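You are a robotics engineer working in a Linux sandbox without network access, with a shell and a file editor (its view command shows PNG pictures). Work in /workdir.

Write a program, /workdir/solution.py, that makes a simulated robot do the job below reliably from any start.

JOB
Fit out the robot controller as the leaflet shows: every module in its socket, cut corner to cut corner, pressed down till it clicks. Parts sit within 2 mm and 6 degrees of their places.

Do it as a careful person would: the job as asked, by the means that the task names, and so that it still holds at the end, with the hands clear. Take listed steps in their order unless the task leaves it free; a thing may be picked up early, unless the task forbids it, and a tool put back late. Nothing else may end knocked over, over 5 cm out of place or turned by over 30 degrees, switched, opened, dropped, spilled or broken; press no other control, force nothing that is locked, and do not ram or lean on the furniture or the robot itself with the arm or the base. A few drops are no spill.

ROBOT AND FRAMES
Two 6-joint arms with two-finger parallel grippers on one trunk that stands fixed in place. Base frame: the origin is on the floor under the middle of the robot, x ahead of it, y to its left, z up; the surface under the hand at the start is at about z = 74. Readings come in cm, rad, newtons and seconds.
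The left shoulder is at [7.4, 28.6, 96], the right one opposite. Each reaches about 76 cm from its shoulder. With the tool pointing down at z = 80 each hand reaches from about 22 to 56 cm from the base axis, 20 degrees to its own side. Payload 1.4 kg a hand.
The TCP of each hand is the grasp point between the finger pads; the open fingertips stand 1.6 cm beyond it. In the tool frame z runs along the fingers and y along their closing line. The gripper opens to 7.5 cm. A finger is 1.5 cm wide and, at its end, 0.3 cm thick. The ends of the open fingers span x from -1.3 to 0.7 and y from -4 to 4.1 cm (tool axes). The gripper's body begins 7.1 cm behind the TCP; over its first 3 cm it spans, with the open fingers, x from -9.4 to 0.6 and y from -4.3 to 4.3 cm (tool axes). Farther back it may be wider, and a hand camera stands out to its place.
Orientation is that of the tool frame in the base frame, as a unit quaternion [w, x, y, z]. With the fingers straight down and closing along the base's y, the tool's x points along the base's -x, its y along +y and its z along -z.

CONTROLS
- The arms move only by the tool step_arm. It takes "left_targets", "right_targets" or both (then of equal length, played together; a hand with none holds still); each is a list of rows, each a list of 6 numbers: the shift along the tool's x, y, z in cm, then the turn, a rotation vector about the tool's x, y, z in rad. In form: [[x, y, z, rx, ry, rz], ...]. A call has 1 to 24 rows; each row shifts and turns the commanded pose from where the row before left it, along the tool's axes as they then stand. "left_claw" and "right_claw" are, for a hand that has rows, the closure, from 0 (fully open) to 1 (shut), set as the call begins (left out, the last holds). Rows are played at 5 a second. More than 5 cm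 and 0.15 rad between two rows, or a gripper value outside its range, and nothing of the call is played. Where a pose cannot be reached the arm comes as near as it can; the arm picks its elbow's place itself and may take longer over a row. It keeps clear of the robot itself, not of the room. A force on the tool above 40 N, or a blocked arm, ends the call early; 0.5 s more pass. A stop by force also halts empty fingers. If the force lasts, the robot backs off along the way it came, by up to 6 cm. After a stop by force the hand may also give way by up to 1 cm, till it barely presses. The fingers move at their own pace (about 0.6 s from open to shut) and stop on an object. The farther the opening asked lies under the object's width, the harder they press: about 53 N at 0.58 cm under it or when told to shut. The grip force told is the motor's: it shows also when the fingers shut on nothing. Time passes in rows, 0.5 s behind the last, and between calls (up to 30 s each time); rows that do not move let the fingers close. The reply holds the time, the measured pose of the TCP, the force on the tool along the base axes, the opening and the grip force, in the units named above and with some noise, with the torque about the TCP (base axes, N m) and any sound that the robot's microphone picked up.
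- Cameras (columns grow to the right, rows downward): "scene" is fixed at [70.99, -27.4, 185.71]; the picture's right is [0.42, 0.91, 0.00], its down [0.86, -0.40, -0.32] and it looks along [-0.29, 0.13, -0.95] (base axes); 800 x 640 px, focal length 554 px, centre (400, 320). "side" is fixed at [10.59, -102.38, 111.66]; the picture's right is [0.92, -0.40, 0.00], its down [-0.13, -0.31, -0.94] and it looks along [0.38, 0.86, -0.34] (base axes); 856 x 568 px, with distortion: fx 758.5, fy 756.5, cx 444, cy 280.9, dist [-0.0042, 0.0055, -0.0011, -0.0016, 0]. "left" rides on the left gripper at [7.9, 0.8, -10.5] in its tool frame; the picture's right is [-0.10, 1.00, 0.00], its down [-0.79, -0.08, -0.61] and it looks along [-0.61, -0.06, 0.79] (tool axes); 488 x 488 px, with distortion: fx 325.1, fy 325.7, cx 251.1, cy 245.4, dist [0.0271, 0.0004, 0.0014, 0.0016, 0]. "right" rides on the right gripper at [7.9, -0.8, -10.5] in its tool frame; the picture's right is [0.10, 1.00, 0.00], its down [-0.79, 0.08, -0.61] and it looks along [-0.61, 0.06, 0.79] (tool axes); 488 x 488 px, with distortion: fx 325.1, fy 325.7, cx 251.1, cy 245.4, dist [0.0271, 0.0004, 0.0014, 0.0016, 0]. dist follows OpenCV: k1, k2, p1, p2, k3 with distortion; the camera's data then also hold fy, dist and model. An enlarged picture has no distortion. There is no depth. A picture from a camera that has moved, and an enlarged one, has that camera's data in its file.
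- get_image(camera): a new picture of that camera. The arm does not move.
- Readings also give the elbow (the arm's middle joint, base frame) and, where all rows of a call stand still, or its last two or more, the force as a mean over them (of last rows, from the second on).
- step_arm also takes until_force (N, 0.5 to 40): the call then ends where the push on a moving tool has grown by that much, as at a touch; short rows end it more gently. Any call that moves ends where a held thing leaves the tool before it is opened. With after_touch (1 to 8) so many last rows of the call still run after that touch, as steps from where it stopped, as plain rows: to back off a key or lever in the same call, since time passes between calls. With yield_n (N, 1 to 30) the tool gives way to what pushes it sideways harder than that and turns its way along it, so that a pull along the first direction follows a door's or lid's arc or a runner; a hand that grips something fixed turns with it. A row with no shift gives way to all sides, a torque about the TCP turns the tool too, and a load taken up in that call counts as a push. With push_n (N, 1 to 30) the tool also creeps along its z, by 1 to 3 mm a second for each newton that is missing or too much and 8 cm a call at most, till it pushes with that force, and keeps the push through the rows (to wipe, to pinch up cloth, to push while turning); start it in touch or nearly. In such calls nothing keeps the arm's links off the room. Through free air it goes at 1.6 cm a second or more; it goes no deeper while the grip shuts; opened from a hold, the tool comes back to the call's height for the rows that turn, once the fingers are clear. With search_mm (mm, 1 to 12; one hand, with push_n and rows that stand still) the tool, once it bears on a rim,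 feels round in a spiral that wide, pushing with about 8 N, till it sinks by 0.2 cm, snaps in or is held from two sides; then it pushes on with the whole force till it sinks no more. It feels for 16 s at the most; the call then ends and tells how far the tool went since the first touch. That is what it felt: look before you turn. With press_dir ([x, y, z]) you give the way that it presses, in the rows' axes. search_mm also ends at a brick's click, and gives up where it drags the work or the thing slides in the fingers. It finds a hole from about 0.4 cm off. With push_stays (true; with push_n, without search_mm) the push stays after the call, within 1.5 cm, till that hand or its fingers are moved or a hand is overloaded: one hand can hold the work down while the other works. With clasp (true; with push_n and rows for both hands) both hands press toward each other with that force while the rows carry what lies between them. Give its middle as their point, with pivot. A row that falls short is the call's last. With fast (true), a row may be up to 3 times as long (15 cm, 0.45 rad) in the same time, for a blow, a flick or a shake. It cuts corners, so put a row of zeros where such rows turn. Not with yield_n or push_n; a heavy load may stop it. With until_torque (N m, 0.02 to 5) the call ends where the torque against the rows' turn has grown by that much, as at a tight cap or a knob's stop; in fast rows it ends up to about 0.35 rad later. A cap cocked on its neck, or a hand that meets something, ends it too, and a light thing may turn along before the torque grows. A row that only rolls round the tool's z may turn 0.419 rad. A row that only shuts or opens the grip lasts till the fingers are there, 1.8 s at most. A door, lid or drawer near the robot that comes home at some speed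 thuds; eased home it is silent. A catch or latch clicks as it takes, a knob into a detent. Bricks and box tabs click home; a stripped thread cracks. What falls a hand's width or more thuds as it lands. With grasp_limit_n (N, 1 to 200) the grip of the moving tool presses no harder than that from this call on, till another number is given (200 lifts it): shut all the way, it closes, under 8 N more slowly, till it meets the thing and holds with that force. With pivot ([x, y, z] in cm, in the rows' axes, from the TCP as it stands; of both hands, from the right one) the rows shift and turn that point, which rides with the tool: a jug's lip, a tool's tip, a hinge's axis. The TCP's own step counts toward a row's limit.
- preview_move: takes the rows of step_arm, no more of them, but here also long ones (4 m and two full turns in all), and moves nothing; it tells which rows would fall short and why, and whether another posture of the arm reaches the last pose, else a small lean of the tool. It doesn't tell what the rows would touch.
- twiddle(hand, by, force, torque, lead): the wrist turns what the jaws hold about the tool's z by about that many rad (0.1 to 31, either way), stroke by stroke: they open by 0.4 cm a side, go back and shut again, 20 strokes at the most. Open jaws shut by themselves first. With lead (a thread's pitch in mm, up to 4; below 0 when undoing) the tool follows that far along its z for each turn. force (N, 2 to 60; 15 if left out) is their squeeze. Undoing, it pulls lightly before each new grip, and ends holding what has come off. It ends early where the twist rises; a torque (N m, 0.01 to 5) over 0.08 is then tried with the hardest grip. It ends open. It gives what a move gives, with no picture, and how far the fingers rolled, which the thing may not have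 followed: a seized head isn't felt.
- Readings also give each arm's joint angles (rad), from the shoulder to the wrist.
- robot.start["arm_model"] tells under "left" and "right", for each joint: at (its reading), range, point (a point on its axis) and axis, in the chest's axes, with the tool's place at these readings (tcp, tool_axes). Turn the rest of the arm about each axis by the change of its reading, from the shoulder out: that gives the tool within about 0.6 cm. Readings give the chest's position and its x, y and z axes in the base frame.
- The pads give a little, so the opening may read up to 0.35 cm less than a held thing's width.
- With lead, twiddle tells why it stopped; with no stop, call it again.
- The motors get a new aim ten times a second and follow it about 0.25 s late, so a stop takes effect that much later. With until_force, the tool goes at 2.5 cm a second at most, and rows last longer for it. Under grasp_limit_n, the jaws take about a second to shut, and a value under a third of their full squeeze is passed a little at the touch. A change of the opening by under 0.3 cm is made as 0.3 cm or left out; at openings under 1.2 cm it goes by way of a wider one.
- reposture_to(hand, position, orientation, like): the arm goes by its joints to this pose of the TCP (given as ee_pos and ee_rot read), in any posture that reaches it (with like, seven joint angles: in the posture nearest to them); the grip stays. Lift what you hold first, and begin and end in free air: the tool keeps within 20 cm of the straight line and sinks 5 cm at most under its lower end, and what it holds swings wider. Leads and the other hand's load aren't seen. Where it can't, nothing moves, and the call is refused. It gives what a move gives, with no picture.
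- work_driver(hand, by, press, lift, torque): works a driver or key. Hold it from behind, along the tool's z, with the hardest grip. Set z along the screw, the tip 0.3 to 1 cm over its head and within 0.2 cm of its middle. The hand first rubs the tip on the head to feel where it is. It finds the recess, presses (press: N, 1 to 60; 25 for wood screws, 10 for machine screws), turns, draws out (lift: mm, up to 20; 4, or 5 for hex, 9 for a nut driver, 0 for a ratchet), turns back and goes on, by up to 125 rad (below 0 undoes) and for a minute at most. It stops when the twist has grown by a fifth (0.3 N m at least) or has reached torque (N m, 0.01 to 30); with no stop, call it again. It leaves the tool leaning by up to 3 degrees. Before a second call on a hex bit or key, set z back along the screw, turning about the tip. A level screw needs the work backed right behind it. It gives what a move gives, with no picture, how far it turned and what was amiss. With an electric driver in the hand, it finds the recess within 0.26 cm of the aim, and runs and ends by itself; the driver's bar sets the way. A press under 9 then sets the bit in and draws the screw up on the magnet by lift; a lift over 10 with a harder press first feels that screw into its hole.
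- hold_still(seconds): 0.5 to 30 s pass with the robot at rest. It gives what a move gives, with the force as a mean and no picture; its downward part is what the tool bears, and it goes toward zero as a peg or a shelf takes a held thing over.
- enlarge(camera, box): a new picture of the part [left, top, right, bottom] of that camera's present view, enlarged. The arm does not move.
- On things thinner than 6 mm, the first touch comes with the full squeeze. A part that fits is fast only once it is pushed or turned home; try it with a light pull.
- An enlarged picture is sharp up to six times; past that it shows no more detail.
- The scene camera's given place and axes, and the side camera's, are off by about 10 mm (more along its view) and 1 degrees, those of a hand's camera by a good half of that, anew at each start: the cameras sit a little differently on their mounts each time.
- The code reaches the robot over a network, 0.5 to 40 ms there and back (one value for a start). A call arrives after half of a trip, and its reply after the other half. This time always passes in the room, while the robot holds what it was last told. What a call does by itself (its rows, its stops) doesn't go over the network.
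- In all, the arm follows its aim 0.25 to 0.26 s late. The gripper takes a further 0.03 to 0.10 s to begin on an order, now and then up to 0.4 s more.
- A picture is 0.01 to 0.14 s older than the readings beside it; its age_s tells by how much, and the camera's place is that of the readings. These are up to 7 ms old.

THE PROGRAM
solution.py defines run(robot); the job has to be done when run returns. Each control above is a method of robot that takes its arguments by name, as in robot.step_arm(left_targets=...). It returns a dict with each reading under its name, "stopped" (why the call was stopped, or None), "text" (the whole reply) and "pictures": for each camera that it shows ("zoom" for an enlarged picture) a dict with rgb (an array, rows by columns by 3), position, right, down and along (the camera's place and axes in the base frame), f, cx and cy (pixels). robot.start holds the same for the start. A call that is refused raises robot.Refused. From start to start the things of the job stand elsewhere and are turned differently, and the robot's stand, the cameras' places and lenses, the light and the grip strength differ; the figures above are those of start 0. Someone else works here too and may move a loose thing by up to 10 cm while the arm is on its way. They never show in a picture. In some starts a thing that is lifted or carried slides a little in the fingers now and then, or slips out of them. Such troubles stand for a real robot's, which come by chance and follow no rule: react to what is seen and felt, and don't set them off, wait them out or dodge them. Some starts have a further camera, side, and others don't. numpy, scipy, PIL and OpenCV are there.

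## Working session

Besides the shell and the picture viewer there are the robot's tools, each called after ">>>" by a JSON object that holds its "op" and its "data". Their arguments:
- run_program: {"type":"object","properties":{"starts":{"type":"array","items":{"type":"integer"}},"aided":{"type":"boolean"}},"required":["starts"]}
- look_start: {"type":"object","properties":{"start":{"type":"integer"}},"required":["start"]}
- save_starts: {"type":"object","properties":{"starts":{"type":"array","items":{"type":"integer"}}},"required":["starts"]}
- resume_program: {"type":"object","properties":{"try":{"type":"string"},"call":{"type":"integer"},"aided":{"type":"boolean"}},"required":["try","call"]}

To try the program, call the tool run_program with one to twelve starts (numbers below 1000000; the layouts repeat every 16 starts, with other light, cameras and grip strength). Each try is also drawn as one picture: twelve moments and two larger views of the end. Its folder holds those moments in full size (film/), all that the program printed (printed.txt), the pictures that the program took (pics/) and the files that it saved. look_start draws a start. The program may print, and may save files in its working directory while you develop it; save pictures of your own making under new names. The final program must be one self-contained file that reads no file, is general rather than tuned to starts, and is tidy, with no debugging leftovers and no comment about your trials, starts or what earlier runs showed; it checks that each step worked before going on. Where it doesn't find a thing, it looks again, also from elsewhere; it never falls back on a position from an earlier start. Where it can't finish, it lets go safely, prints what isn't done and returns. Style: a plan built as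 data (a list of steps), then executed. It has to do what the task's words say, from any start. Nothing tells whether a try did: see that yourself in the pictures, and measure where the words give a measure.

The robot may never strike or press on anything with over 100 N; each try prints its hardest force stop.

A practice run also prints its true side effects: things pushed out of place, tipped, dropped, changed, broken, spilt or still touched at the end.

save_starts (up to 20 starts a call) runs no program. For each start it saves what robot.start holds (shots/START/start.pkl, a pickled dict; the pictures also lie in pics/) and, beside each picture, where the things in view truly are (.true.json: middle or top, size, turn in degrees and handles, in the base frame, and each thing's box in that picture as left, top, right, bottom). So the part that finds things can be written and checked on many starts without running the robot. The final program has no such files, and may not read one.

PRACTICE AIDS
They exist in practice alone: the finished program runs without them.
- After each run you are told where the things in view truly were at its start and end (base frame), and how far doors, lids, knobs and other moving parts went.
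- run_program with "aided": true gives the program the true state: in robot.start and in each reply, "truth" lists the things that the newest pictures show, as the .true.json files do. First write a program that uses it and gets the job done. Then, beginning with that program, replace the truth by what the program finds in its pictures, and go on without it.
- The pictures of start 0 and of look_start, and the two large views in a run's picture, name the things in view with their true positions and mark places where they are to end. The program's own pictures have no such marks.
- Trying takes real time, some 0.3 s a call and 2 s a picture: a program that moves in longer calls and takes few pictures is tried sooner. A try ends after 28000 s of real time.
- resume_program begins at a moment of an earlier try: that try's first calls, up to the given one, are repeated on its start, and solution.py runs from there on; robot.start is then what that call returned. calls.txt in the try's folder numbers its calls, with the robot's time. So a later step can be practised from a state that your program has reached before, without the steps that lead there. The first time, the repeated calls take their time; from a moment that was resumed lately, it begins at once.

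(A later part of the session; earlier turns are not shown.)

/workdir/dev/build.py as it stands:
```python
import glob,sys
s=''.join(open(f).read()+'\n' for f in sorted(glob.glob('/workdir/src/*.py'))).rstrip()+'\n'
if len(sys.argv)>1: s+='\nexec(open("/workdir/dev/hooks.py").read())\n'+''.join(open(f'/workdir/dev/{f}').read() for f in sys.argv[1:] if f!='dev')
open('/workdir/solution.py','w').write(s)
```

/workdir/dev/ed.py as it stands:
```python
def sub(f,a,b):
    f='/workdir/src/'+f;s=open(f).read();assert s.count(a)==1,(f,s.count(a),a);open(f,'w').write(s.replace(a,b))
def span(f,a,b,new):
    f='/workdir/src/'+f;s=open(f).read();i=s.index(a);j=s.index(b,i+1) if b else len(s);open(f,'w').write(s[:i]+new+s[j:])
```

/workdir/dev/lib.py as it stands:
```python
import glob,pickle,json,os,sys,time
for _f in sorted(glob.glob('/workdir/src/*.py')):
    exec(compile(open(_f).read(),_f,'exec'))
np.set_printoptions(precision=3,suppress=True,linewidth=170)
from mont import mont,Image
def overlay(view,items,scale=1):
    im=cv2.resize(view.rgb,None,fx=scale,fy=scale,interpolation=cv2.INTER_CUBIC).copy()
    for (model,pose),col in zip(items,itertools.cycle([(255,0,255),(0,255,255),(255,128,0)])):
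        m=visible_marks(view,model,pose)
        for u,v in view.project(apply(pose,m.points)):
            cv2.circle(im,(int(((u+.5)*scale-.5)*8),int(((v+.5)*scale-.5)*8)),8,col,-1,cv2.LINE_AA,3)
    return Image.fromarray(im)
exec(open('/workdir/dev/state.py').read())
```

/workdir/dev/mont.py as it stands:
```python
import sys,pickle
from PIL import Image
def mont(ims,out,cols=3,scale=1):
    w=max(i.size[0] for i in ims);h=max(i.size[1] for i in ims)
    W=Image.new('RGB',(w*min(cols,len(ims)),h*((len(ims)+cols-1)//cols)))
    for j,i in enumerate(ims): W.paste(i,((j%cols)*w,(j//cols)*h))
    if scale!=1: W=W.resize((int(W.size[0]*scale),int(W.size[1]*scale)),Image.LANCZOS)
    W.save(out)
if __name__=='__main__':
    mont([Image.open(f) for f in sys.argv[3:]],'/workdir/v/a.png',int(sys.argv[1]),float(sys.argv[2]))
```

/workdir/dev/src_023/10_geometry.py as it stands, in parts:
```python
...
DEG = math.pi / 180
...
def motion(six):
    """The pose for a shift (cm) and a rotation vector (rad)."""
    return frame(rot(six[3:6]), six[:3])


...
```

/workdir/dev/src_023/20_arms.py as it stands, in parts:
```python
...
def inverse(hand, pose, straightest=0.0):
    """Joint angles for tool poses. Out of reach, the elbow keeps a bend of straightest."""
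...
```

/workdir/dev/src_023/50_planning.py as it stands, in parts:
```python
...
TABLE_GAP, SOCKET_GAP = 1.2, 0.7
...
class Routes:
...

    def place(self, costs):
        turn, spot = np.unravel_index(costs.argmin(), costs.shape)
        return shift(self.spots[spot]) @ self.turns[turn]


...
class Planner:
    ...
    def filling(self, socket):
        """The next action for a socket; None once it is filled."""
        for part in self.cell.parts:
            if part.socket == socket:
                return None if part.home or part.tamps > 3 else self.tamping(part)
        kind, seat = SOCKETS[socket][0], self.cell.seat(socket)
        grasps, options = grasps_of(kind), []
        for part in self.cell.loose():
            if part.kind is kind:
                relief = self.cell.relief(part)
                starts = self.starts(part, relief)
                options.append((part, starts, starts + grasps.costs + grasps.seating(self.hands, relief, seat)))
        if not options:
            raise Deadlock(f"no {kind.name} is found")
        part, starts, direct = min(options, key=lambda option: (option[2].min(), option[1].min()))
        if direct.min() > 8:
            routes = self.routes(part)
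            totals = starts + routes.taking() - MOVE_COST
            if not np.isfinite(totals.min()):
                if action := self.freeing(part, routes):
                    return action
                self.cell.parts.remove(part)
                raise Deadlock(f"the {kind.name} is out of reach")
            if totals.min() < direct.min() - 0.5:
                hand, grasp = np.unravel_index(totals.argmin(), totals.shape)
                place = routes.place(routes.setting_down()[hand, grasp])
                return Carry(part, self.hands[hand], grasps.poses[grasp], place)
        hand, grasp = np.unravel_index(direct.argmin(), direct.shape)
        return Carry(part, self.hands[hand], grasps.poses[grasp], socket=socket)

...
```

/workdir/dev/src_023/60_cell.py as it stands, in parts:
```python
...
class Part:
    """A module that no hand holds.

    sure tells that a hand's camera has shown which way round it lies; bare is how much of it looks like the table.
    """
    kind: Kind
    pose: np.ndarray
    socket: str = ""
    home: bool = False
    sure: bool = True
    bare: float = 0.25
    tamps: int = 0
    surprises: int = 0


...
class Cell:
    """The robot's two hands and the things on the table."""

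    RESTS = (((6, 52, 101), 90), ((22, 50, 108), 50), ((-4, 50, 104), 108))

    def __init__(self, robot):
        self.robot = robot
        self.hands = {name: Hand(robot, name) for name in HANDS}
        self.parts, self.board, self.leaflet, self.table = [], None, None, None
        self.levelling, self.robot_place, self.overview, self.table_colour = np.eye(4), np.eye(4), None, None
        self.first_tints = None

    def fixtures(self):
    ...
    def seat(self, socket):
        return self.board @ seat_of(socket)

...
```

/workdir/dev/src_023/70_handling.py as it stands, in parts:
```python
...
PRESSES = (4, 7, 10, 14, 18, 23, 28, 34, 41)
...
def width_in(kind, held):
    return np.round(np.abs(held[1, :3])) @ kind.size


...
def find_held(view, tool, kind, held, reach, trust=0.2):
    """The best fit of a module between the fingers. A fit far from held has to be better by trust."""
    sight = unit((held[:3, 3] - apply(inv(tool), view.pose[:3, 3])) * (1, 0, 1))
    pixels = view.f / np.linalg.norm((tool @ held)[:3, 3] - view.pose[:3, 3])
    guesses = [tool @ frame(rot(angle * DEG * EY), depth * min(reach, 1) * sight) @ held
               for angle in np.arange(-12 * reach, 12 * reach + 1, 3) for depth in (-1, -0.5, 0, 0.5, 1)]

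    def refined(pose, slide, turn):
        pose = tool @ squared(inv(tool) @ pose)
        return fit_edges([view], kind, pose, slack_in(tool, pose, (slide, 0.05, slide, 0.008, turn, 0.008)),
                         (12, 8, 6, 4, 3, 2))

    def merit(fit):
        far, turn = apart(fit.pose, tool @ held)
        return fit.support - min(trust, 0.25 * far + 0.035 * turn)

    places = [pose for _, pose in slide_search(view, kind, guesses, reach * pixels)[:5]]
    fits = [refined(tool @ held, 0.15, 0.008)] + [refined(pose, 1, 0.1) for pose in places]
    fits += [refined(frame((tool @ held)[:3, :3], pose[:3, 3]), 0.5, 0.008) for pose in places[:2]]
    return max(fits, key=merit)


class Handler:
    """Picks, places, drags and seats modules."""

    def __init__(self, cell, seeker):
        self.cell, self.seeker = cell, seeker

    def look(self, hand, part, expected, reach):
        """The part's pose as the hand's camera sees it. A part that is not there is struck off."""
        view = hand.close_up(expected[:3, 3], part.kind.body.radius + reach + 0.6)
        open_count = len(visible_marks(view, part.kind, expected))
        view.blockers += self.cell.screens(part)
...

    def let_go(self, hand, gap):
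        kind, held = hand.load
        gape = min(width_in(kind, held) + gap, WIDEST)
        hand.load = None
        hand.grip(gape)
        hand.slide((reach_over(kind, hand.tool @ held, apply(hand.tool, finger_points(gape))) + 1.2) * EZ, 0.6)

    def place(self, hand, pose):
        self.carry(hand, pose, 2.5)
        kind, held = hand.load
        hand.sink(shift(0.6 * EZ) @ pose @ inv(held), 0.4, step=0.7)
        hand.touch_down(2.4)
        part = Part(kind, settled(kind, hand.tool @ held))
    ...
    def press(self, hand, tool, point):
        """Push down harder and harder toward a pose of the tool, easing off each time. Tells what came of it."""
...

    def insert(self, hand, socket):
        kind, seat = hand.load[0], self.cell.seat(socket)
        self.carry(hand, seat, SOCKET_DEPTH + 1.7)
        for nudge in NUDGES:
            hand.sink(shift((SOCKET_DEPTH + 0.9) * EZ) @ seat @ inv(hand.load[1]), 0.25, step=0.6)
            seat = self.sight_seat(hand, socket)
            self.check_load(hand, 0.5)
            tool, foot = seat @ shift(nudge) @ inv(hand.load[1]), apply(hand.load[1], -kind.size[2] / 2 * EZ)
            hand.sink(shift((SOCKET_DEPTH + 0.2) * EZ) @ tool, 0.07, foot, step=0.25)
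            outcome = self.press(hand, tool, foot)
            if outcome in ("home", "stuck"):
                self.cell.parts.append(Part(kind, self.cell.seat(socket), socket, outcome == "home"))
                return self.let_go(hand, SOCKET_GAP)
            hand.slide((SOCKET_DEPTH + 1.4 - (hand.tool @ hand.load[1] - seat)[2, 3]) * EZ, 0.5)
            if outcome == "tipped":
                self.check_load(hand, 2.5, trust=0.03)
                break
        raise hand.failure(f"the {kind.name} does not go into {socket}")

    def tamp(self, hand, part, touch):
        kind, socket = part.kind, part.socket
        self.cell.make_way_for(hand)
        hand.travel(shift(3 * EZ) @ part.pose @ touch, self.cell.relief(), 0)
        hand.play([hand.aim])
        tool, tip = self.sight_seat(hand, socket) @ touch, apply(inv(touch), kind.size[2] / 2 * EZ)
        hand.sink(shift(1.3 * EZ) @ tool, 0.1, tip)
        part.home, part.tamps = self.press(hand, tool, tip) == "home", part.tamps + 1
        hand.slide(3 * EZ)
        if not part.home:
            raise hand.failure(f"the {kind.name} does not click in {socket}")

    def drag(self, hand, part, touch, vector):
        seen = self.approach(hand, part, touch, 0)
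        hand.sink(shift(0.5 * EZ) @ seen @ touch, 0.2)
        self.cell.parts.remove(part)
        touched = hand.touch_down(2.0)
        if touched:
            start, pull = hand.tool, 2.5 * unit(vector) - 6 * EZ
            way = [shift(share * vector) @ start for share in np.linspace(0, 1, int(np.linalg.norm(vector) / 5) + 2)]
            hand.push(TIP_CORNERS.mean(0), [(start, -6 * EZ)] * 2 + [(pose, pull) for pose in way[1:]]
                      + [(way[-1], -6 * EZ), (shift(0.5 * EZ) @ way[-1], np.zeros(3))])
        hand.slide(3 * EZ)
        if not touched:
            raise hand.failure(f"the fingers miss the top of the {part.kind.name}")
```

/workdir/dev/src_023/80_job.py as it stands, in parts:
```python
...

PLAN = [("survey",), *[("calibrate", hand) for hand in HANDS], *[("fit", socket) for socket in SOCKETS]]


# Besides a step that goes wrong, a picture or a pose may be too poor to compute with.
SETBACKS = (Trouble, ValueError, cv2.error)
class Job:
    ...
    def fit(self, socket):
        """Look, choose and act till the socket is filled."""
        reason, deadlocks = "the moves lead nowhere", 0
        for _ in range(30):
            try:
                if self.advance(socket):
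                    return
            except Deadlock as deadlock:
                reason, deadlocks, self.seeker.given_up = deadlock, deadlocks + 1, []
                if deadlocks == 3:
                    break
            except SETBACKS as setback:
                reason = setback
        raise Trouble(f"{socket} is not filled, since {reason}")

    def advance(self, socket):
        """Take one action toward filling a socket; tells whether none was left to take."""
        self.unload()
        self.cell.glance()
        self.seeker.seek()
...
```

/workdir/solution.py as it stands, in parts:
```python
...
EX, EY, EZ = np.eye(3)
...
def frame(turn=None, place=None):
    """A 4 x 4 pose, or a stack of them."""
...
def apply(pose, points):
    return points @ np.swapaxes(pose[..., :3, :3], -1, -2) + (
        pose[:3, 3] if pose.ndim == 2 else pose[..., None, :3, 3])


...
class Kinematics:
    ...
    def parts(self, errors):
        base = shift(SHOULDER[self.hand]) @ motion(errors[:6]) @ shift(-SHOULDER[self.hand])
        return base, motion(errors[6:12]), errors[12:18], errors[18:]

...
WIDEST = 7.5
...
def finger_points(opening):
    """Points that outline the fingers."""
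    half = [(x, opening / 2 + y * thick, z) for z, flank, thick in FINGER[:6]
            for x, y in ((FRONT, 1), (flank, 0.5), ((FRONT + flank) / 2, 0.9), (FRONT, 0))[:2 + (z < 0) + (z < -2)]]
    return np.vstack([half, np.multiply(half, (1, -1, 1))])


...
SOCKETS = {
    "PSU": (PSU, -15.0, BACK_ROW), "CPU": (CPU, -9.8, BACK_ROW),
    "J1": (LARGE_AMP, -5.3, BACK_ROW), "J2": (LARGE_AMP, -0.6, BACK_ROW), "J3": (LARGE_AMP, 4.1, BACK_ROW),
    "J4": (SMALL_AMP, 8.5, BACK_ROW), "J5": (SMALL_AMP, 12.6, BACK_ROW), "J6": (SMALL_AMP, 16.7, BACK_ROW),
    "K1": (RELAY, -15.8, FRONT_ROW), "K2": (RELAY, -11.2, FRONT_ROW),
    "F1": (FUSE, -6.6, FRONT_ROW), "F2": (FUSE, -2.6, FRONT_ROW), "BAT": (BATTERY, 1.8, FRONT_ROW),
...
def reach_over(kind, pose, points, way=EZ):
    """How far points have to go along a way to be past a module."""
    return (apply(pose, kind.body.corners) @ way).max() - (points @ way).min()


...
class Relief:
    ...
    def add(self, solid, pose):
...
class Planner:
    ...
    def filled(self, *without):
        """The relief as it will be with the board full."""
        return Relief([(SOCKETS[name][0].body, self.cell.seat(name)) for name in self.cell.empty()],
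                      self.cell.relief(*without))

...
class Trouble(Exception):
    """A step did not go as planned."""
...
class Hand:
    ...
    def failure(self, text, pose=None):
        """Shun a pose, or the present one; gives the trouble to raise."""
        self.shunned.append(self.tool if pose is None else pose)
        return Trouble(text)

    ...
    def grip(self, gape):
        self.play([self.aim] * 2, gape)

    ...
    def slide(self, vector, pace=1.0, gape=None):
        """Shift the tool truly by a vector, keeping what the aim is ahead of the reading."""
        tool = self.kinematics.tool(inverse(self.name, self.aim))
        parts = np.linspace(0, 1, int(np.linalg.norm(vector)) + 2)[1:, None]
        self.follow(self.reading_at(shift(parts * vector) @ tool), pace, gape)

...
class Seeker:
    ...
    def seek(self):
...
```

```bash
cd /workdir/dev; cat > e31.py <<'E'
from ed import *
f='70_handling.py'
sub(f,'''    """The best fit of a module between the fingers. A fit far from held has to be better by trust."""''',
'''    """The best fit of a module between the fingers.

    A fit far from held has to be better by trust, and by more where it turns edges out of the camera's sight.
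    """''')
span(f,'''    fits = [refined(tool @ held, 0.15, 0.008)] + [refined''','\n\nclass Handler','''    fits = [refined(pose, 1, 0.1) for pose in places]
    fits += [refined(frame((tool @ held)[:3, :3], pose[:3, 3]), 0.5, 0.008) for pose in places[:2]]
    unmoved = refined(tool @ held, 0.15, 0.008)
    moved = max(fits, key=merit, default=unmoved)
    hidden = 1 - math.sqrt(min(1.0, moved.count / max(unmoved.count, 1)))
    return moved if merit(moved) - hidden * moved.support > merit(unmoved) else unmoved
''')
span(f,'    def let_go(','    def place(','''    def let_go(self, hand, gap):
        """Open the fingers and raise them till the readings show them clear of the module."""
        kind, held = hand.load
        pose, gape = hand.tool @ held, min(width_in(kind, held) + gap, WIDEST)
        hand.load = None
        hand.grip(gape)
        for _ in range(4):
            depth = reach_over(kind, pose, apply(hand.tool, finger_points(gape)))
            if depth > -0.6:
                hand.slide((depth + 1.2) * EZ, 0.6)

''')
sub(f,'''            if outcome in ("home", "stuck"):
                self.cell.parts.append(Part(kind, self.cell.seat(socket), socket, outcome == "home"))
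                return self.let_go(hand, SOCKET_GAP)
''','''            if outcome == "home":
                self.cell.parts.append(Part(kind, self.cell.seat(socket), socket, home=True))
            if outcome in ("home", "stuck"):
                return self.let_go(hand, SOCKET_GAP)
''')
sub(f,'''    def insert(self, hand, socket):
''','''    def insert(self, hand, socket):
        """Press the load into a socket. One that goes in but does not click is left there, to be looked at anew."""
''')
span(f,'''        part.home, part.tamps = ''','    def drag(','''        part.home = self.press(hand, tool, tip) == "home"
        self.cell.tamps[socket] += 1
        if not part.home:
            self.cell.parts.remove(part)
        hand.slide(3 * EZ)
        if not part.home:
            raise hand.failure(f"the {kind.name} does not click in {socket}")

''')
sub('60_cell.py','    tamps: int = 0\n','')
sub('60_cell.py','        self.first_tints = None\n','        self.first_tints, self.tamps = None, dict.fromkeys(SOCKETS, 0)\n')
sub('50_planning.py','part.home or part.tamps > 3','part.home or self.cell.tamps[socket] > 3')
E
python e31.py; cat > t_stuck.py <<'E'
_press=Handler.press;_seen=set();_ins=Handler.insert;_full=PRESSES
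def insert(h,hand,socket):
    global PRESSES
    if socket not in _seen: PRESSES=(4,7)
    _seen.add(socket)
    try: return _ins(h,hand,socket)
    finally: PRESSES=_full
Handler.insert=insert
E
cd ..; python dev/build.py t_stuck.py; python -m py_compile solution.py && echo ok; awk 'length>120' src/*; python dev/smoke.py 2>&1 | tail -3
```

```text
ok
    f=Fake(int(sys.argv[1]))
               ~~~~~~~~^^^
IndexError: list index out of range
```

```bash
cd /workdir/dev; timeout 500 python smoke.py 0 2>&1 | tail -5; cd ..; python dev/build.py t_stuck.py; tail -9 solution.py
```

```text
Traceback (most recent call last):
  File "/workdir/dev/smoke.py", line 37, in <module>
    d=f'/workdir/runs/018_start{sys.argv[1]}/pics';first=sorted(glob.glob(d+'/*scene.png'))[1];print(first)
                                                         ~~~~~~~~~~~~~~~~~~~~~~~~~~~~~~~~~~^^^
IndexError: list index out of range
exec(open("/workdir/dev/hooks.py").read())
_press=Handler.press;_seen=set();_ins=Handler.insert;_full=PRESSES
def insert(h,hand,socket):
    global PRESSES
    if socket not in _seen: PRESSES=(4,7)
    _seen.add(socket)
    try: return _ins(h,hand,socket)
    finally: PRESSES=_full
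Handler.insert=insert
```

```bash
cd /workdir/dev; timeout 500 python smoke.py 3 2>&1 | tail -4; cd ..; python dev/build.py t_stuck.py
```

```text
survey 42.67401933670044 []
PSU
seek 2.6226043701171875e-06 []
Trouble('PSU is not filled, since no power supply is found')
```

>>> {"op": "run_program", "data": {"starts": [112,108,113,114,115,117], "aided": true}}

```text
start 112: the program ran to its end; ended at 3164 s after 2121 calls; force stops 0; side effects: none; picture: runs/024_start112/film.png
truly, at the start (base frame, cm): power supply middle [54.7, 38.9, 76.0], turned -101.0 degrees; processor module middle [48.0, -38.0, 75.0], turned 89.0 degrees; large amplifier middle [27.6, -0.2, 75.3], turned -147.0 degrees; small amplifier middle [38.4, -59.4, 75.0], turned 171.0 degrees; large amplifier middle [64.8, 26.0, 75.3], turned 79.0 degrees; small amplifier middle [58.6, -45.7, 75.0], turned -74.0 degrees; large amplifier middle [35.6, 32.6, 75.3], turned -123.0 degrees; small amplifier middle [33.8, -37.5, 75.0], turned -20.0 degrees; safety relay middle [32.6, 22.2, 75.1], turned -120.0 degrees; fuse carrier middle [58.6, 15.1, 74.7], turned -135.0 degrees; safety relay middle [48.9, 19.1, 75.1], turned -41.0 degrees; fuse carrier middle [44.1, 38.7, 74.7], turned 48.0 degrees; backup battery middle [37.4, -10.8, 75.2], turned -156.0 degrees; green terminal block middle [36.7, -21.3, 74.9], turned 88.0 degrees; red terminal block middle [30.1, -48.5, 74.9], turned 143.0 degrees; grey terminal block middle [45.3, -50.6, 74.9], turned -131.0 degrees
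truly, at the end (base frame, cm): power supply middle [54.1, 5.0, 78.4], turned -90.0 degrees; processor module middle [54.1, -0.2, 78.4], turned -91.0 degrees; large amplifier middle [54.1, -9.4, 78.7], turned -90.0 degrees; small amplifier middle [54.1, -22.6, 78.0], turned -90.0 degrees; large amplifier middle [54.1, -14.1, 78.7], turned -90.0 degrees; small amplifier middle [54.1, -26.7, 78.0], turned -90.0 degrees; large amplifier middle [54.1, -4.7, 78.7], turned -90.0 degrees; small amplifier middle [54.1, -18.5, 78.0], turned -90.0 degrees; safety relay middle [45.2, 5.8, 77.4], turned -90.0 degrees; fuse carrier middle [45.3, -7.4, 76.8], turned -90.0 degrees; safety relay middle [45.3, 1.2, 77.3], turned -90.0 degrees; fuse carrier middle [45.3, -3.4, 76.8], turned -90.0 degrees; backup battery middle [45.3, -11.8, 77.2], turned -90.0 degrees; green terminal block middle [45.3, -16.6, 76.7], turned -90.0 degrees; red terminal block middle [45.3, -21.3, 76.7], turned -90.0 degrees; grey terminal block middle [45.3, -26.0, 76.7], turned -90.0 degrees
Every module has clicked into its socket.

start 108: the program ran to its end; ended at 3505 s after 2333 calls; force stops 2, the hardest at 40 N; side effects: none; picture: runs/024_start108/film.png
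truly, at the start (base frame, cm): power supply middle [46.5, 52.6, 76.0], turned -71.0 degrees; processor module middle [55.3, -23.1, 75.0], turned 35.0 degrees; large amplifier middle [33.4, 9.0, 75.3], turned 58.0 degrees; small amplifier middle [36.7, -2.1, 75.0], turned -6.0 degrees; large amplifier middle [61.5, 35.6, 75.3], turned -154.0 degrees; small amplifier middle [37.9, -20.7, 75.0], turned 28.0 degrees; large amplifier middle [57.2, 49.3, 75.3], turned 168.0 degrees; small amplifier middle [76.5, -32.1, 75.0], turned 56.0 degrees; safety relay middle [65.5, 51.8, 75.1], turned -135.0 degrees; fuse carrier middle [52.7, 30.6, 74.7], turned 29.0 degrees; safety relay middle [26.4, 33.7, 75.1], turned -54.0 degrees; fuse carrier middle [44.5, 28.6, 74.7], turned -151.0 degrees; backup battery middle [47.7, -48.1, 75.2], turned 50.0 degrees; green terminal block middle [54.9, -36.3, 74.9], turned -102.0 degrees; red terminal block middle [59.3, -31.6, 74.9], turned 170.0 degrees; grey terminal block middle [41.7, -30.1, 74.9], turned -119.0 degrees
truly, at the end (base frame, cm): power supply middle [59.1, 20.0, 78.4], turned -90.0 degrees; processor module middle [59.1, 14.8, 78.4], turned -90.0 degrees; large amplifier middle [59.1, 10.3, 78.7], turned -90.0 degrees; small amplifier middle [59.1, -11.7, 78.0], turned -90.0 degrees; large amplifier middle [59.0, 0.9, 78.8], turned -90.0 degrees; small amplifier middle [59.1, -3.5, 78.0], turned -90.0 degrees; large amplifier middle [59.1, 5.5, 78.7], turned -90.0 degrees; small amplifier middle [59.1, -7.6, 78.0], turned -90.0 degrees; safety relay middle [50.3, 16.2, 77.3], turned -90.0 degrees; fuse carrier middle [50.2, 7.5, 76.9], turned -90.0 degrees; safety relay middle [50.3, 20.8, 77.3], turned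 -90.0 degrees; fuse carrier middle [50.3, 11.6, 76.8], turned -90.0 degrees; backup battery middle [50.3, 3.2, 77.2], turned -90.0 degrees; green terminal block middle [50.3, -1.6, 76.7], turned -90.0 degrees; red terminal block middle [50.3, -6.3, 76.7], turned -90.0 degrees; grey terminal block middle [50.3, -11.0, 76.7], turned -90.0 degrees
Every module has clicked into its socket.

start 113: the program ran to its end; ended at 3766 s after 2356 calls; force stops 3, the hardest at 40 N; side effects: none; picture: runs/024_start113/film.png
truly, at the start (base frame, cm): power supply middle [64.4, 39.8, 76.0], turned -159.0 degrees; processor module middle [41.5, -28.4, 75.0], turned 33.0 degrees; large amplifier middle [58.8, 30.6, 75.3], turned -28.0 degrees; small amplifier middle [41.7, -45.8, 75.0], turned -119.0 degrees; large amplifier middle [38.0, 21.5, 77.5], turned 45.0 degrees; small amplifier middle [26.6, -27.9, 75.0], turned 115.0 degrees; large amplifier middle [47.4, 31.4, 75.3], turned 113.0 degrees; small amplifier middle [62.2, -46.2, 75.0], turned 44.0 degrees; safety relay middle [48.7, 46.4, 75.1], turned -91.0 degrees; fuse carrier middle [27.2, 25.1, 74.7], turned -120.0 degrees; safety relay middle [32.9, 2.5, 75.1], turned -66.0 degrees; fuse carrier middle [35.9, 55.2, 74.7], turned -59.0 degrees; backup battery middle [64.9, -31.8, 75.2], turned -100.0 degrees; green terminal block middle [37.5, -5.9, 74.9], turned 176.0 degrees; red terminal block middle [64.4, -5.8, 74.9], turned 25.0 degrees; grey terminal block middle [60.7, -20.2, 74.9], turned 114.0 degrees
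truly, at the end (base frame, cm): power supply middle [54.1, 20.0, 78.4], turned -90.0 degrees; processor module middle [54.1, 14.8, 78.4], turned -90.0 degrees; large amplifier middle [54.1, 0.9, 78.7], turned -90.0 degrees; small amplifier middle [54.1, -7.6, 78.0], turned -90.0 degrees; large amplifier middle [54.1, 10.3, 78.7], turned -90.0 degrees; small amplifier middle [54.1, -11.7, 78.0], turned -90.0 degrees; large amplifier middle [54.1, 5.6, 78.7], turned -90.0 degrees; small amplifier middle [54.1, -3.5, 78.0], turned -90.0 degrees; safety relay middle [45.3, 16.2, 77.3], turned -90.0 degrees; fuse carrier middle [45.3, 11.6, 76.8], turned -90.0 degrees; safety relay middle [45.3, 20.8, 77.3], turned -90.0 degrees; fuse carrier middle [45.3, 7.6, 76.8], turned -90.0 degrees; backup battery middle [45.3, 3.2, 77.2], turned -90.0 degrees; green terminal block middle [45.3, -1.6, 76.7], turned -90.0 degrees; red terminal block middle [45.3, -6.3, 76.7], turned -90.0 degrees; grey terminal block middle [45.3, -11.0, 76.7], turned -90.0 degrees
Every module has clicked into its socket.

start 114: the program ran to its end; ended at 3663 s after 2447 calls; force stops 2, the hardest at 40 N; side effects: none; picture: runs/024_start114/film.png
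truly, at the start (base frame, cm): power supply middle [76.6, 23.6, 76.0], turned 168.0 degrees; processor module middle [37.7, -19.1, 75.0], turned 112.0 degrees; large amplifier middle [37.4, -4.5, 75.3], turned -137.0 degrees; small amplifier middle [44.0, -57.1, 75.0], turned 134.0 degrees; large amplifier middle [62.9, 24.9, 75.3], turned 7.0 degrees; small amplifier middle [58.4, -41.2, 75.0], turned -106.0 degrees; large amplifier middle [40.9, 48.3, 75.3], turned 47.0 degrees; small amplifier middle [35.0, -32.1, 75.0], turned 112.0 degrees; safety relay middle [40.9, 9.9, 75.1], turned 142.0 degrees; fuse carrier middle [54.3, 23.8, 74.7], turned -80.0 degrees; safety relay middle [55.5, 40.4, 75.1], turned -89.0 degrees; fuse carrier middle [42.4, 29.9, 74.7], turned 91.0 degrees; backup battery middle [48.6, -42.3, 75.2], turned -139.0 degrees; green terminal block middle [62.8, -32.3, 74.9], turned -161.0 degrees; red terminal block middle [73.0, -44.2, 74.9], turned -21.0 degrees; grey terminal block middle [40.3, -48.2, 74.9], turned -136.0 degrees
truly, at the end (base frame, cm): power supply middle [59.1, 10.0, 78.4], turned -90.0 degrees; processor module middle [59.1, 4.8, 78.4], turned -90.0 degrees; large amplifier middle [59.1, -4.4, 78.7], turned -90.0 degrees; small amplifier middle [59.1, -13.5, 78.0], turned -90.0 degrees; large amplifier middle [59.1, 0.4, 78.7], turned -90.0 degrees; small amplifier middle [59.1, -21.7, 78.0], turned -90.0 degrees; large amplifier middle [59.2, -9.1, 78.8], turned -90.0 degrees; small amplifier middle [59.1, -17.6, 78.0], turned -90.0 degrees; safety relay middle [50.3, 10.8, 77.3], turned -90.0 degrees; fuse carrier middle [50.3, -2.4, 76.8], turned -90.0 degrees; safety relay middle [50.2, 6.2, 77.3], turned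 -90.0 degrees; fuse carrier middle [50.3, 1.6, 76.8], turned -90.0 degrees; backup battery middle [50.3, -6.8, 77.2], turned -90.0 degrees; green terminal block middle [50.3, -11.6, 76.7], turned -90.0 degrees; red terminal block middle [50.3, -16.3, 76.7], turned -90.0 degrees; grey terminal block middle [50.3, -21.0, 76.7], turned -90.0 degrees
Every module has clicked into its socket.

start 115: the program ran to its end; ended at 3100 s after 2067 calls; force stops 3, the hardest at 40 N; side effects: none; picture: runs/024_start115/film.png
truly, at the start (base frame, cm): power supply middle [59.5, 33.8, 76.0], turned 143.0 degrees; processor module middle [30.1, -29.3, 75.0], turned 145.0 degrees; large amplifier middle [45.4, 40.2, 75.3], turned 51.0 degrees; small amplifier middle [26.5, -44.4, 75.0], turned 180.0 degrees; large amplifier middle [61.8, 43.9, 75.3], turned 89.0 degrees; small amplifier middle [69.9, -38.4, 75.0], turned 110.0 degrees; large amplifier middle [59.2, 19.1, 75.3], turned 161.0 degrees; small amplifier middle [46.4, -49.4, 75.0], turned 72.0 degrees; safety relay middle [34.8, 38.0, 75.1], turned -154.0 degrees; fuse carrier middle [50.4, 31.4, 74.7], turned -92.0 degrees; safety relay middle [49.6, 19.4, 75.1], turned 69.0 degrees; fuse carrier middle [36.4, 17.2, 74.7], turned 40.0 degrees; backup battery middle [55.0, -42.6, 75.2], turned -92.0 degrees; green terminal block middle [33.0, -3.1, 74.9], turned 76.0 degrees; red terminal block middle [62.0, -64.3, 74.9], turned 64.0 degrees; grey terminal block middle [30.6, -59.3, 74.9], turned 9.0 degrees
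truly, at the end (base frame, cm): power supply middle [54.0, 5.0, 78.5], turned -90.0 degrees; processor module middle [54.1, -0.2, 78.4], turned -90.0 degrees; large amplifier middle [54.1, -9.4, 78.7], turned -91.0 degrees; small amplifier middle [54.1, -26.7, 78.0], turned -90.0 degrees; large amplifier middle [54.1, -14.1, 78.7], turned -90.0 degrees; small amplifier middle [54.1, -18.5, 78.0], turned -90.0 degrees; large amplifier middle [54.1, -4.7, 78.7], turned -90.0 degrees; small amplifier middle [54.1, -22.6, 78.0], turned -90.0 degrees; safety relay middle [45.3, 5.8, 77.3], turned -90.0 degrees; fuse carrier middle [45.3, -7.4, 76.8], turned -90.0 degrees; safety relay middle [45.3, 1.2, 77.3], turned -90.0 degrees; fuse carrier middle [45.3, -3.4, 76.8], turned -90.0 degrees; backup battery middle [45.3, -11.8, 77.2], turned -90.0 degrees; green terminal block middle [45.3, -16.6, 76.7], turned -90.0 degrees; red terminal block middle [45.3, -21.3, 76.7], turned -90.0 degrees; grey terminal block middle [45.3, -26.0, 76.7], turned -90.0 degrees
Every module has clicked into its socket.

start 117: the program ran to its end; ended at 3250 s after 2140 calls; force stops 0; side effects: none; picture: runs/024_start117/film.png
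truly, at the start (base frame, cm): power supply middle [48.2, 33.5, 76.0], turned 103.0 degrees; processor module middle [22.4, -31.6, 75.0], turned 60.0 degrees; large amplifier middle [72.3, 46.8, 75.3], turned -24.0 degrees; small amplifier middle [48.2, -24.8, 75.0], turned -122.0 degrees; large amplifier middle [35.7, 49.3, 75.3], turned 28.0 degrees; small amplifier middle [36.5, -41.8, 75.0], turned 154.0 degrees; large amplifier middle [54.6, 44.7, 75.3], turned 13.0 degrees; small amplifier middle [58.5, -32.9, 75.0], turned 48.0 degrees; safety relay middle [57.6, 26.6, 75.1], turned 87.0 degrees; fuse carrier middle [27.8, 1.3, 74.7], turned -48.0 degrees; safety relay middle [31.4, 35.8, 75.1], turned 175.0 degrees; fuse carrier middle [33.8, 16.0, 74.7], turned 105.0 degrees; backup battery middle [49.8, -45.4, 75.2], turned -8.0 degrees; green terminal block middle [32.7, -4.8, 74.9], turned -42.0 degrees; red terminal block middle [62.5, -24.7, 74.9], turned 128.0 degrees; grey terminal block middle [32.4, -13.0, 74.9], turned 36.0 degrees
truly, at the end (base frame, cm): power supply middle [54.1, 15.0, 78.4], turned -90.0 degrees; processor module middle [54.1, 9.8, 78.4], turned -90.0 degrees; large amplifier middle [54.1, -4.1, 78.7], turned -90.0 degrees; small amplifier middle [54.1, -16.7, 78.0], turned -90.0 degrees; large amplifier middle [54.1, 5.3, 78.7], turned -90.0 degrees; small amplifier middle [54.1, -12.6, 78.0], turned -90.0 degrees; large amplifier middle [54.1, 0.6, 78.7], turned -90.0 degrees; small amplifier middle [54.1, -8.5, 78.0], turned -90.0 degrees; safety relay middle [45.3, 11.2, 77.3], turned -90.0 degrees; fuse carrier middle [45.3, 2.6, 76.8], turned -90.0 degrees; safety relay middle [45.3, 15.8, 77.3], turned -90.0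 degrees; fuse carrier middle [45.3, 6.6, 76.8], turned -90.0 degrees; backup battery middle [45.3, -1.8, 77.2], turned -90.0 degrees; green terminal block middle [45.3, -6.6, 76.7], turned -90.0 degrees; red terminal block middle [45.3, -11.3, 76.7], turned -90.0 degrees; grey terminal block middle [45.3, -16.0, 76.7], turned -90.0 degrees
Every module has clicked into its socket.
```

```bash
cd /workdir
ls runs | tail -8; cd runs; for d in 024_*; do echo "== $d tamps $(grep -c 'PLAN tamp' $d/log.txt) snaps $(grep -c 'heard: snap' $d/log.txt) inSocket $(grep FOUND $d/log.txt | grep -cE 'yaw-?[0-9]+ [A-Z]') $(grep PRESS $d/log.txt | awk '{print $4}' | sort | uniq -c | tr -s ' \n' ' ')"; grep -E "TROUBLE|Error|PRESS tipped|thud" $d/log.txt | grep -v "closer look" | cut -c1-110; done
```

```text
023_start118
023_start119
024_start108
024_start112
024_start113
024_start114
024_start115
024_start117
== 024_start108 tamps 18 snaps 16 inSocket 18  16 home 2 outside 16 stuck 
[232 345] TROUBLE the left arm was stopped on its way
[485 727] TROUBLE the large amplifier does not click in J1
[1280 1951] TROUBLE the safety relay lies otherwise than planned for
[1284 1961] TROUBLE the safety relay lies otherwise than planned for
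[1291 1973] TROUBLE the safety relay lies otherwise than planned for
[1491 2266] TROUBLE the fuse carrier is not where it was
[1775 2666] TROUBLE the fuse carrier does not click in F2
[1983 3017] TROUBLE the green terminal block lies otherwise than planned for
== 024_start112 tamps 13 snaps 16 inSocket 13  16 home 16 stuck 
== 024_start113 tamps 16 snaps 16 inSocket 16  16 home 1 outside 16 stuck 
[161 293] TROUBLE the power supply is not where it was
[1151 1920] TROUBLE the small amplifier does not click in J6
== 024_start114 tamps 16 snaps 16 inSocket 16  16 home 17 stuck 
[303 438] TROUBLE the power supply does not click in PSU
[639 1009] TROUBLE the large amplifier is not where it was
[681 1087] TROUBLE a module has slipped out of the right hand
[757 1207] TROUBLE a module has slipped out of the right hand
[972 1536] TROUBLE the large amplifier does not click in J3
[1645 2491] TROUBLE a module has slipped out of the left hand
[2314 3470] TROUBLE a module has slipped out of the right hand
== 024_start115 tamps 15 snaps 16 inSocket 15  16 home 16 stuck 
[1375 2055] TROUBLE the fuse carrier is not where it was
== 024_start117 tamps 16 snaps 16 inSocket 16  16 home 17 stuck 
[223 344] TROUBLE the processor module is not where it was
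[677 987] TROUBLE the left arm was stopped on its way
[844 1260] TROUBLE the small amplifier does not click in J4
```

```bash
cd /workdir/runs; awk '{n=substr($1,2)+0} n>=205 && n<=245' 024_start108/log.txt | cut -c1-220; echo; awk '{n=substr($1,2)+0} n>=655 && n<=690' 024_start117/log.txt | cut -c1-220
```

```text
[210 305]   identify power supply 4 52 0.9 (60.0,21.3,78.98)+z/1 yaw-90 12.6s
[210 305] FOUND power supply (60.0,21.3,78.40)+z/0 yaw-90 PSU truth [59.74 20.51 79.  ] tilt 0 [75.7, 82.2]
[210 305] PLAN tamp left PSU
[213 320]   board 0.84 229 [-0.04  0.67  0.1  -0.08  0.08 -0.03]
[221 327]   sink [ 0.45 -0.05  1.65] 2.0 lag 0.85
[223 330]   push [-0. -0. -4.] off [-0.38  0.18  0.36] F [-3.4  1.2  6.8]
[224 331]   push [-0. -0. -7.] off [-0.37  0.15  0.29] F [ 1.8  0.3 12.2]
[225 332]   push [ -0.  -0. -10.] off [-0.26  0.16  0.14] F [-2.3  0.5 11.8]
[226 334]   push [ -0.  -0. -14.] off [-0.22  0.13  0.02] F [-1.   0.5 11.5]
[227 336] TEXT heard: snap
[227 336]   push [ -0.  -0. -18.] off [-0.43  0.13 -0.09] F [-0.7  0.4 13.2]
[228 337]   push [0. 0. 0.] off [-0.08 -0.01 -0.02] F [-3.9  0.3  1.3]
[228 337]   PRESS home
[231 339] PLAN right processor module (56.4,-21.8,75.00)-x/0 yaw51 z90 -> (41.0,-9.0,77.60)-y/0 yaw180 q [ -2.99  42.53 107.99  -4.86  54.73 -40.68]
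[232 345] STOPPED stopped in row 13 (left hand): the arm was blocked; the commanded pose is now the measured one
[232 345] TROUBLE the left arm was stopped on its way
[233 345] PLAN right processor module (56.4,-21.8,75.00)-x/0 yaw51 z90 -> (41.0,-9.0,77.60)-y/0 yaw180 q [ -2.99  42.53 107.99  -4.86  54.73 -40.68]
[237 356]   near processor module 0.63 167 (56.3,-21.9,75.04)-x/0 yaw51 off [-0.06 -0.1   0.04] 0.2 0.4s
[237 356]   DOUBT processor module (56.3,-21.9,75.04)-x/0 yaw51

[655 961]   grip 0 6.95 F [0.4 0.  0.7] lag 0.3
[657 963]   held large amplifier 0.89 89 off [ 0.07 -0.    0.09] [ 0.13  0.05 -0.  ] y -0.0 0.3s
[661 971]   held large amplifier 0.95 89 off [0.01 0.   0.  ] [-0.01  0.17 -0.  ] y 0.0 0.2s
[664 973]   sink [0.05 0.01 0.08] 0.2 lag -0.47
[669 977]   touch True F [-0.6  0.1 -2.3] lag -0.26 z 74.1
[670 978]   grip 7.5 7.5 F [-2.6  0.8  1.1] lag -0.21
[672 980]   near large amplifier 0.96 103 (31.8,24.2,77.63)-y/0 yaw30 off [-0.15 -0.01  0.03] 0.2 0.3s
[673 980] PLAN left large amplifier (31.8,24.2,77.60)-y/0 yaw30 x45 -> J3 q [-2.61 65.66 75.32 83.11 71.34 19.82]
[676 985]   near large amplifier 0.84 132 (31.8,24.1,77.43)-y/0 yaw30 off [-0.09 -0.16 -0.17] 0.5 0.4s
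[677 987] TROUBLE the left arm was stopped on its way
[678 987] PLAN left large amplifier (31.8,24.1,77.60)-y/0 yaw30 x45 -> J3 q [-2.45 65.41 75.87 82.75 71.14 20.06]
[681 989]   near large amplifier 0.93 131 (31.8,24.0,77.60)-y/0 yaw30 off [ 0.04 -0.02 -0.  ] 0.3 0.4s
[685 994]   sink [-0.15 -0.03 -0.3 ] 1.2 lag -0.2
[686 994]   near large amplifier 0.86 142 (31.8,24.0,77.62)-y/0 yaw30 off [ 0.02 -0.    0.02] 0.2 0.4s
[687 995]   sink [-0.19 -0.05  0.06] 0.4 lag -0.15
[689 996]   sink [ 0.   -0.05  0.05] 0.2 lag -0.06
```

```bash
cd /workdir/dev; cat > r9.py <<'E'
from lib import *
def recs(d):
    f=open(d+'/rec.pkl','rb');out=[]
    while 1:
        try: out.append(pickle.load(f))
        except EOFError: return out
R=recs('/workdir/runs/'+sys.argv[1]);h=sys.argv[2]
np.set_printoptions(precision=1)
for n in range(int(sys.argv[3]),int(sys.argv[4])):
    name,kw,e=R[n-1]
    if h+'_joint angles' in e: print(n,name,[k for k in kw if 'targets' in k],len(kw.get(h+'_targets',[])),e[h+'_ee_pos'],e[h+'_opening'],e.get(h+'_contact_force'),np.delete(e[h+'_joint angles'],2)/DEG,e['stopped'],[l[:150] for l in e['text'].split('\n') if 'reach' in l])
E
python r9.py 024_start108 left 228 236; python r9.py 024_start117 left 675 680
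```

```text
228 step_arm ['left_targets'] 5 [59.9, 20.43, 82.74] 0.0 [-3.9, 0.3, 1.3] [ 4.4 65.6 39.6 66.4 86.5 86.5] None []
229 step_arm ['left_targets'] 5 [59.92, 20.41, 85.03] 0.0 [1.0, -0.3, 0.8] [ 4.5 68.8 28.  75.6 86.6 86.5] None []
232 step_arm ['left_targets'] 13 [42.8, 50.57, 95.46] 7.48 [-3.1, -1.0, -1.8] [-34.5  37.6  60.3  78.4  88.3  50.8] stopped in row 13 (left hand): the arm was blocked; the commanded pose is now the measured one []
234 step_arm ['left_targets'] 13 [6.28, 52.35, 100.93] 7.48 [0.2, 1.4, 1.0] [-90.   -1.5  99.3  81.3  88.9   0. ] None []
235 step_arm ['right_targets'] 0 [6.28, 52.34, 100.93] 7.48 [0.4, -0.2, 0.8] [-90.   -1.5  99.3  81.3  88.9   0. ] None []
675 step_arm ['left_targets'] 1 [35.27, 24.75, 84.11] 3.8 [0.1, -0.3, -0.4] [-2.8 55.7 75.1 87.3 71.5 19.6] None []
677 step_arm ['left_targets'] 5 [34.47, 24.6, 83.86] 3.8 [0.5, 0.7, -0.1] [-2.7 56.1 76.6 87.5 71.3 20. ] None ['left hand out of reach, approached as far as the arm can: row 3 (row 3: joint 4 at its end (1 is at the shoulder); short by 0.3 cm and 0.035 rad)']
679 step_arm ['left_targets'] 4 [35.11, 24.48, 84.3] 3.8 [-2.5, 0.5, 0.9] [-2.6 55.4 75.6 87.5 71.1 20. ] None []
```

```bash
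cd /workdir/dev; cat >> r9.py <<'E'
name,kw,e=R[231];e0=R[228][2]
w,x,y,z=e0['left_ee_rot'];p=frame(Rotation.from_quat((x,y,z,w)).as_matrix(),e0['left_ee_pos'])
for r in kw['left_targets']:
    p=p@motion(np.array(r));print(p[:3,3],inverse('left',p)/DEG)
print(e['clock']-R[230][2]['clock'],e['text'][:400])
E
python r9.py 024_start108 left 0 0
```

```text
[59.7 20.4 86. ] [ 4.4 68.3 26.9 77.2 86.6 86.5]
[59.3 21.7 87.5] [ 3.1 65.9 28.  78.6 86.6 85.2]
[58.8 25.2 88.4] [-0.5 63.3 30.9 78.7 86.7 81.9]
[58.1 28.6 89.4] [-4.2 60.6 33.8 78.8 86.8 78.5]
[57.1 31.9 90.3] [-7.9 57.9 36.7 78.9 87.  75.1]
[55.8 35.2 91.2] [-11.7  55.1  39.6  79.1  87.1  71.7]
[54.2 38.3 92.1] [-15.5  52.4  42.5  79.2  87.2  68.1]
[52.3 41.3 93. ] [-19.4  49.6  45.5  79.3  87.3  64.6]
[50.2 44.1 93.9] [-23.4  46.7  48.6  79.5  87.5  61. ]
[47.9 46.8 94.7] [-27.4  43.8  51.6  79.6  87.6  57.3]
[45.3 49.2 95.5] [-31.5  40.9  54.8  79.8  87.8  53.5]
[43.8 50.4 95.9] [-33.8  39.2  56.5  79.9  87.8  51.4]
[43.1 50.9 96.1] [-34.8  38.5  57.3  79.9  87.9  50.5]Traceback (most recent call last):
  File "/workdir/dev/r9.py", line 16, in <module>
    print(e['clock']-R[230][2]['clock'],e['text'][:400])
                     ~~~~~~~~~^^^^^^^^^
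KeyError: 'clock'
```

```bash
cd /workdir/dev; cat > e32.py <<'E'
from ed import *
span('80_job.py','''            except Deadlock as deadlock:''','''        raise Trouble(f"{socket} is not filled''','''            except SETBACKS as setback:
                reason = setback
                print(f"{socket}: {setback}.")
                if isinstance(setback, Deadlock):
                    deadlocks, self.seeker.given_up = deadlocks + 1, []
                if deadlocks == 3:
                    break
''')
sub('80_job.py','''"""Look, choose and act till the socket is filled."""''','''"""Look, choose and act till the socket is filled. A setback is reported, and the work taken up anew."""''')
sub('60_cell.py','''    """The robot's two hands and the things on the table."""''','''    """The robot's two hands and the things on the table. tamps counts the fingertip presses at each socket."""''')
sub('80_job.py','''for socket in SOCKETS]]


# Besides''','''for socket in SOCKETS]]

# Besides''')
E
python e32.py; cd ..; python dev/build.py; python -m py_compile solution.py && echo compiled; awk 'length>120' solution.py; grep -nE "open\(|exec\(|pickle|truth|/workdir|np\.load|imread" solution.py; sed -n '/^class Job/,/def advance/p' solution.py; tail -12 solution.py; rm -rf dev/src_025; cp -r src dev/src_025; md5sum solution.py
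```

```text
compiled
class Job:
    """Carries out the steps of the plan."""

    def __init__(self, robot):
        self.cell = Cell(robot)
        self.planner, self.seeker = Planner(self.cell), Seeker(self.cell)
        self.handler = Handler(self.cell, self.seeker)

    def survey(self):
        self.cell.survey()

    def calibrate(self, name):
        self.cell.calibrate(self.cell.hands[name])

    def fit(self, socket):
        """Look, choose and act till the socket is filled. A setback is reported, and the work taken up anew."""
        reason, deadlocks = "the moves lead nowhere", 0
        for _ in range(30):
            try:
                if self.advance(socket):
                    return
            except SETBACKS as setback:
                reason = setback
                print(f"{socket}: {setback}.")
                if isinstance(setback, Deadlock):
                    deadlocks, self.seeker.given_up = deadlocks + 1, []
                if deadlocks == 3:
                    break
        raise Trouble(f"{socket} is not filled, since {reason}")

    def advance(self, socket):

def run(robot):
    job = Job(robot)
    try:
        for step, *arguments in PLAN:
            getattr(job, step)(*arguments)
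    except SETBACKS as setback:
        print(f"Stopped: {setback}.")
    job.withdraw()
    home = [part.socket for part in job.cell.parts if part.home]
    undone = [socket for socket in SOCKETS if socket not in home]
    print(f"Not clicked home: {', '.join(undone)}." if undone else "Every module has clicked into its socket.")
71f3c99c9ed23468bd5f1eeaf3ac363d  solution.py
```

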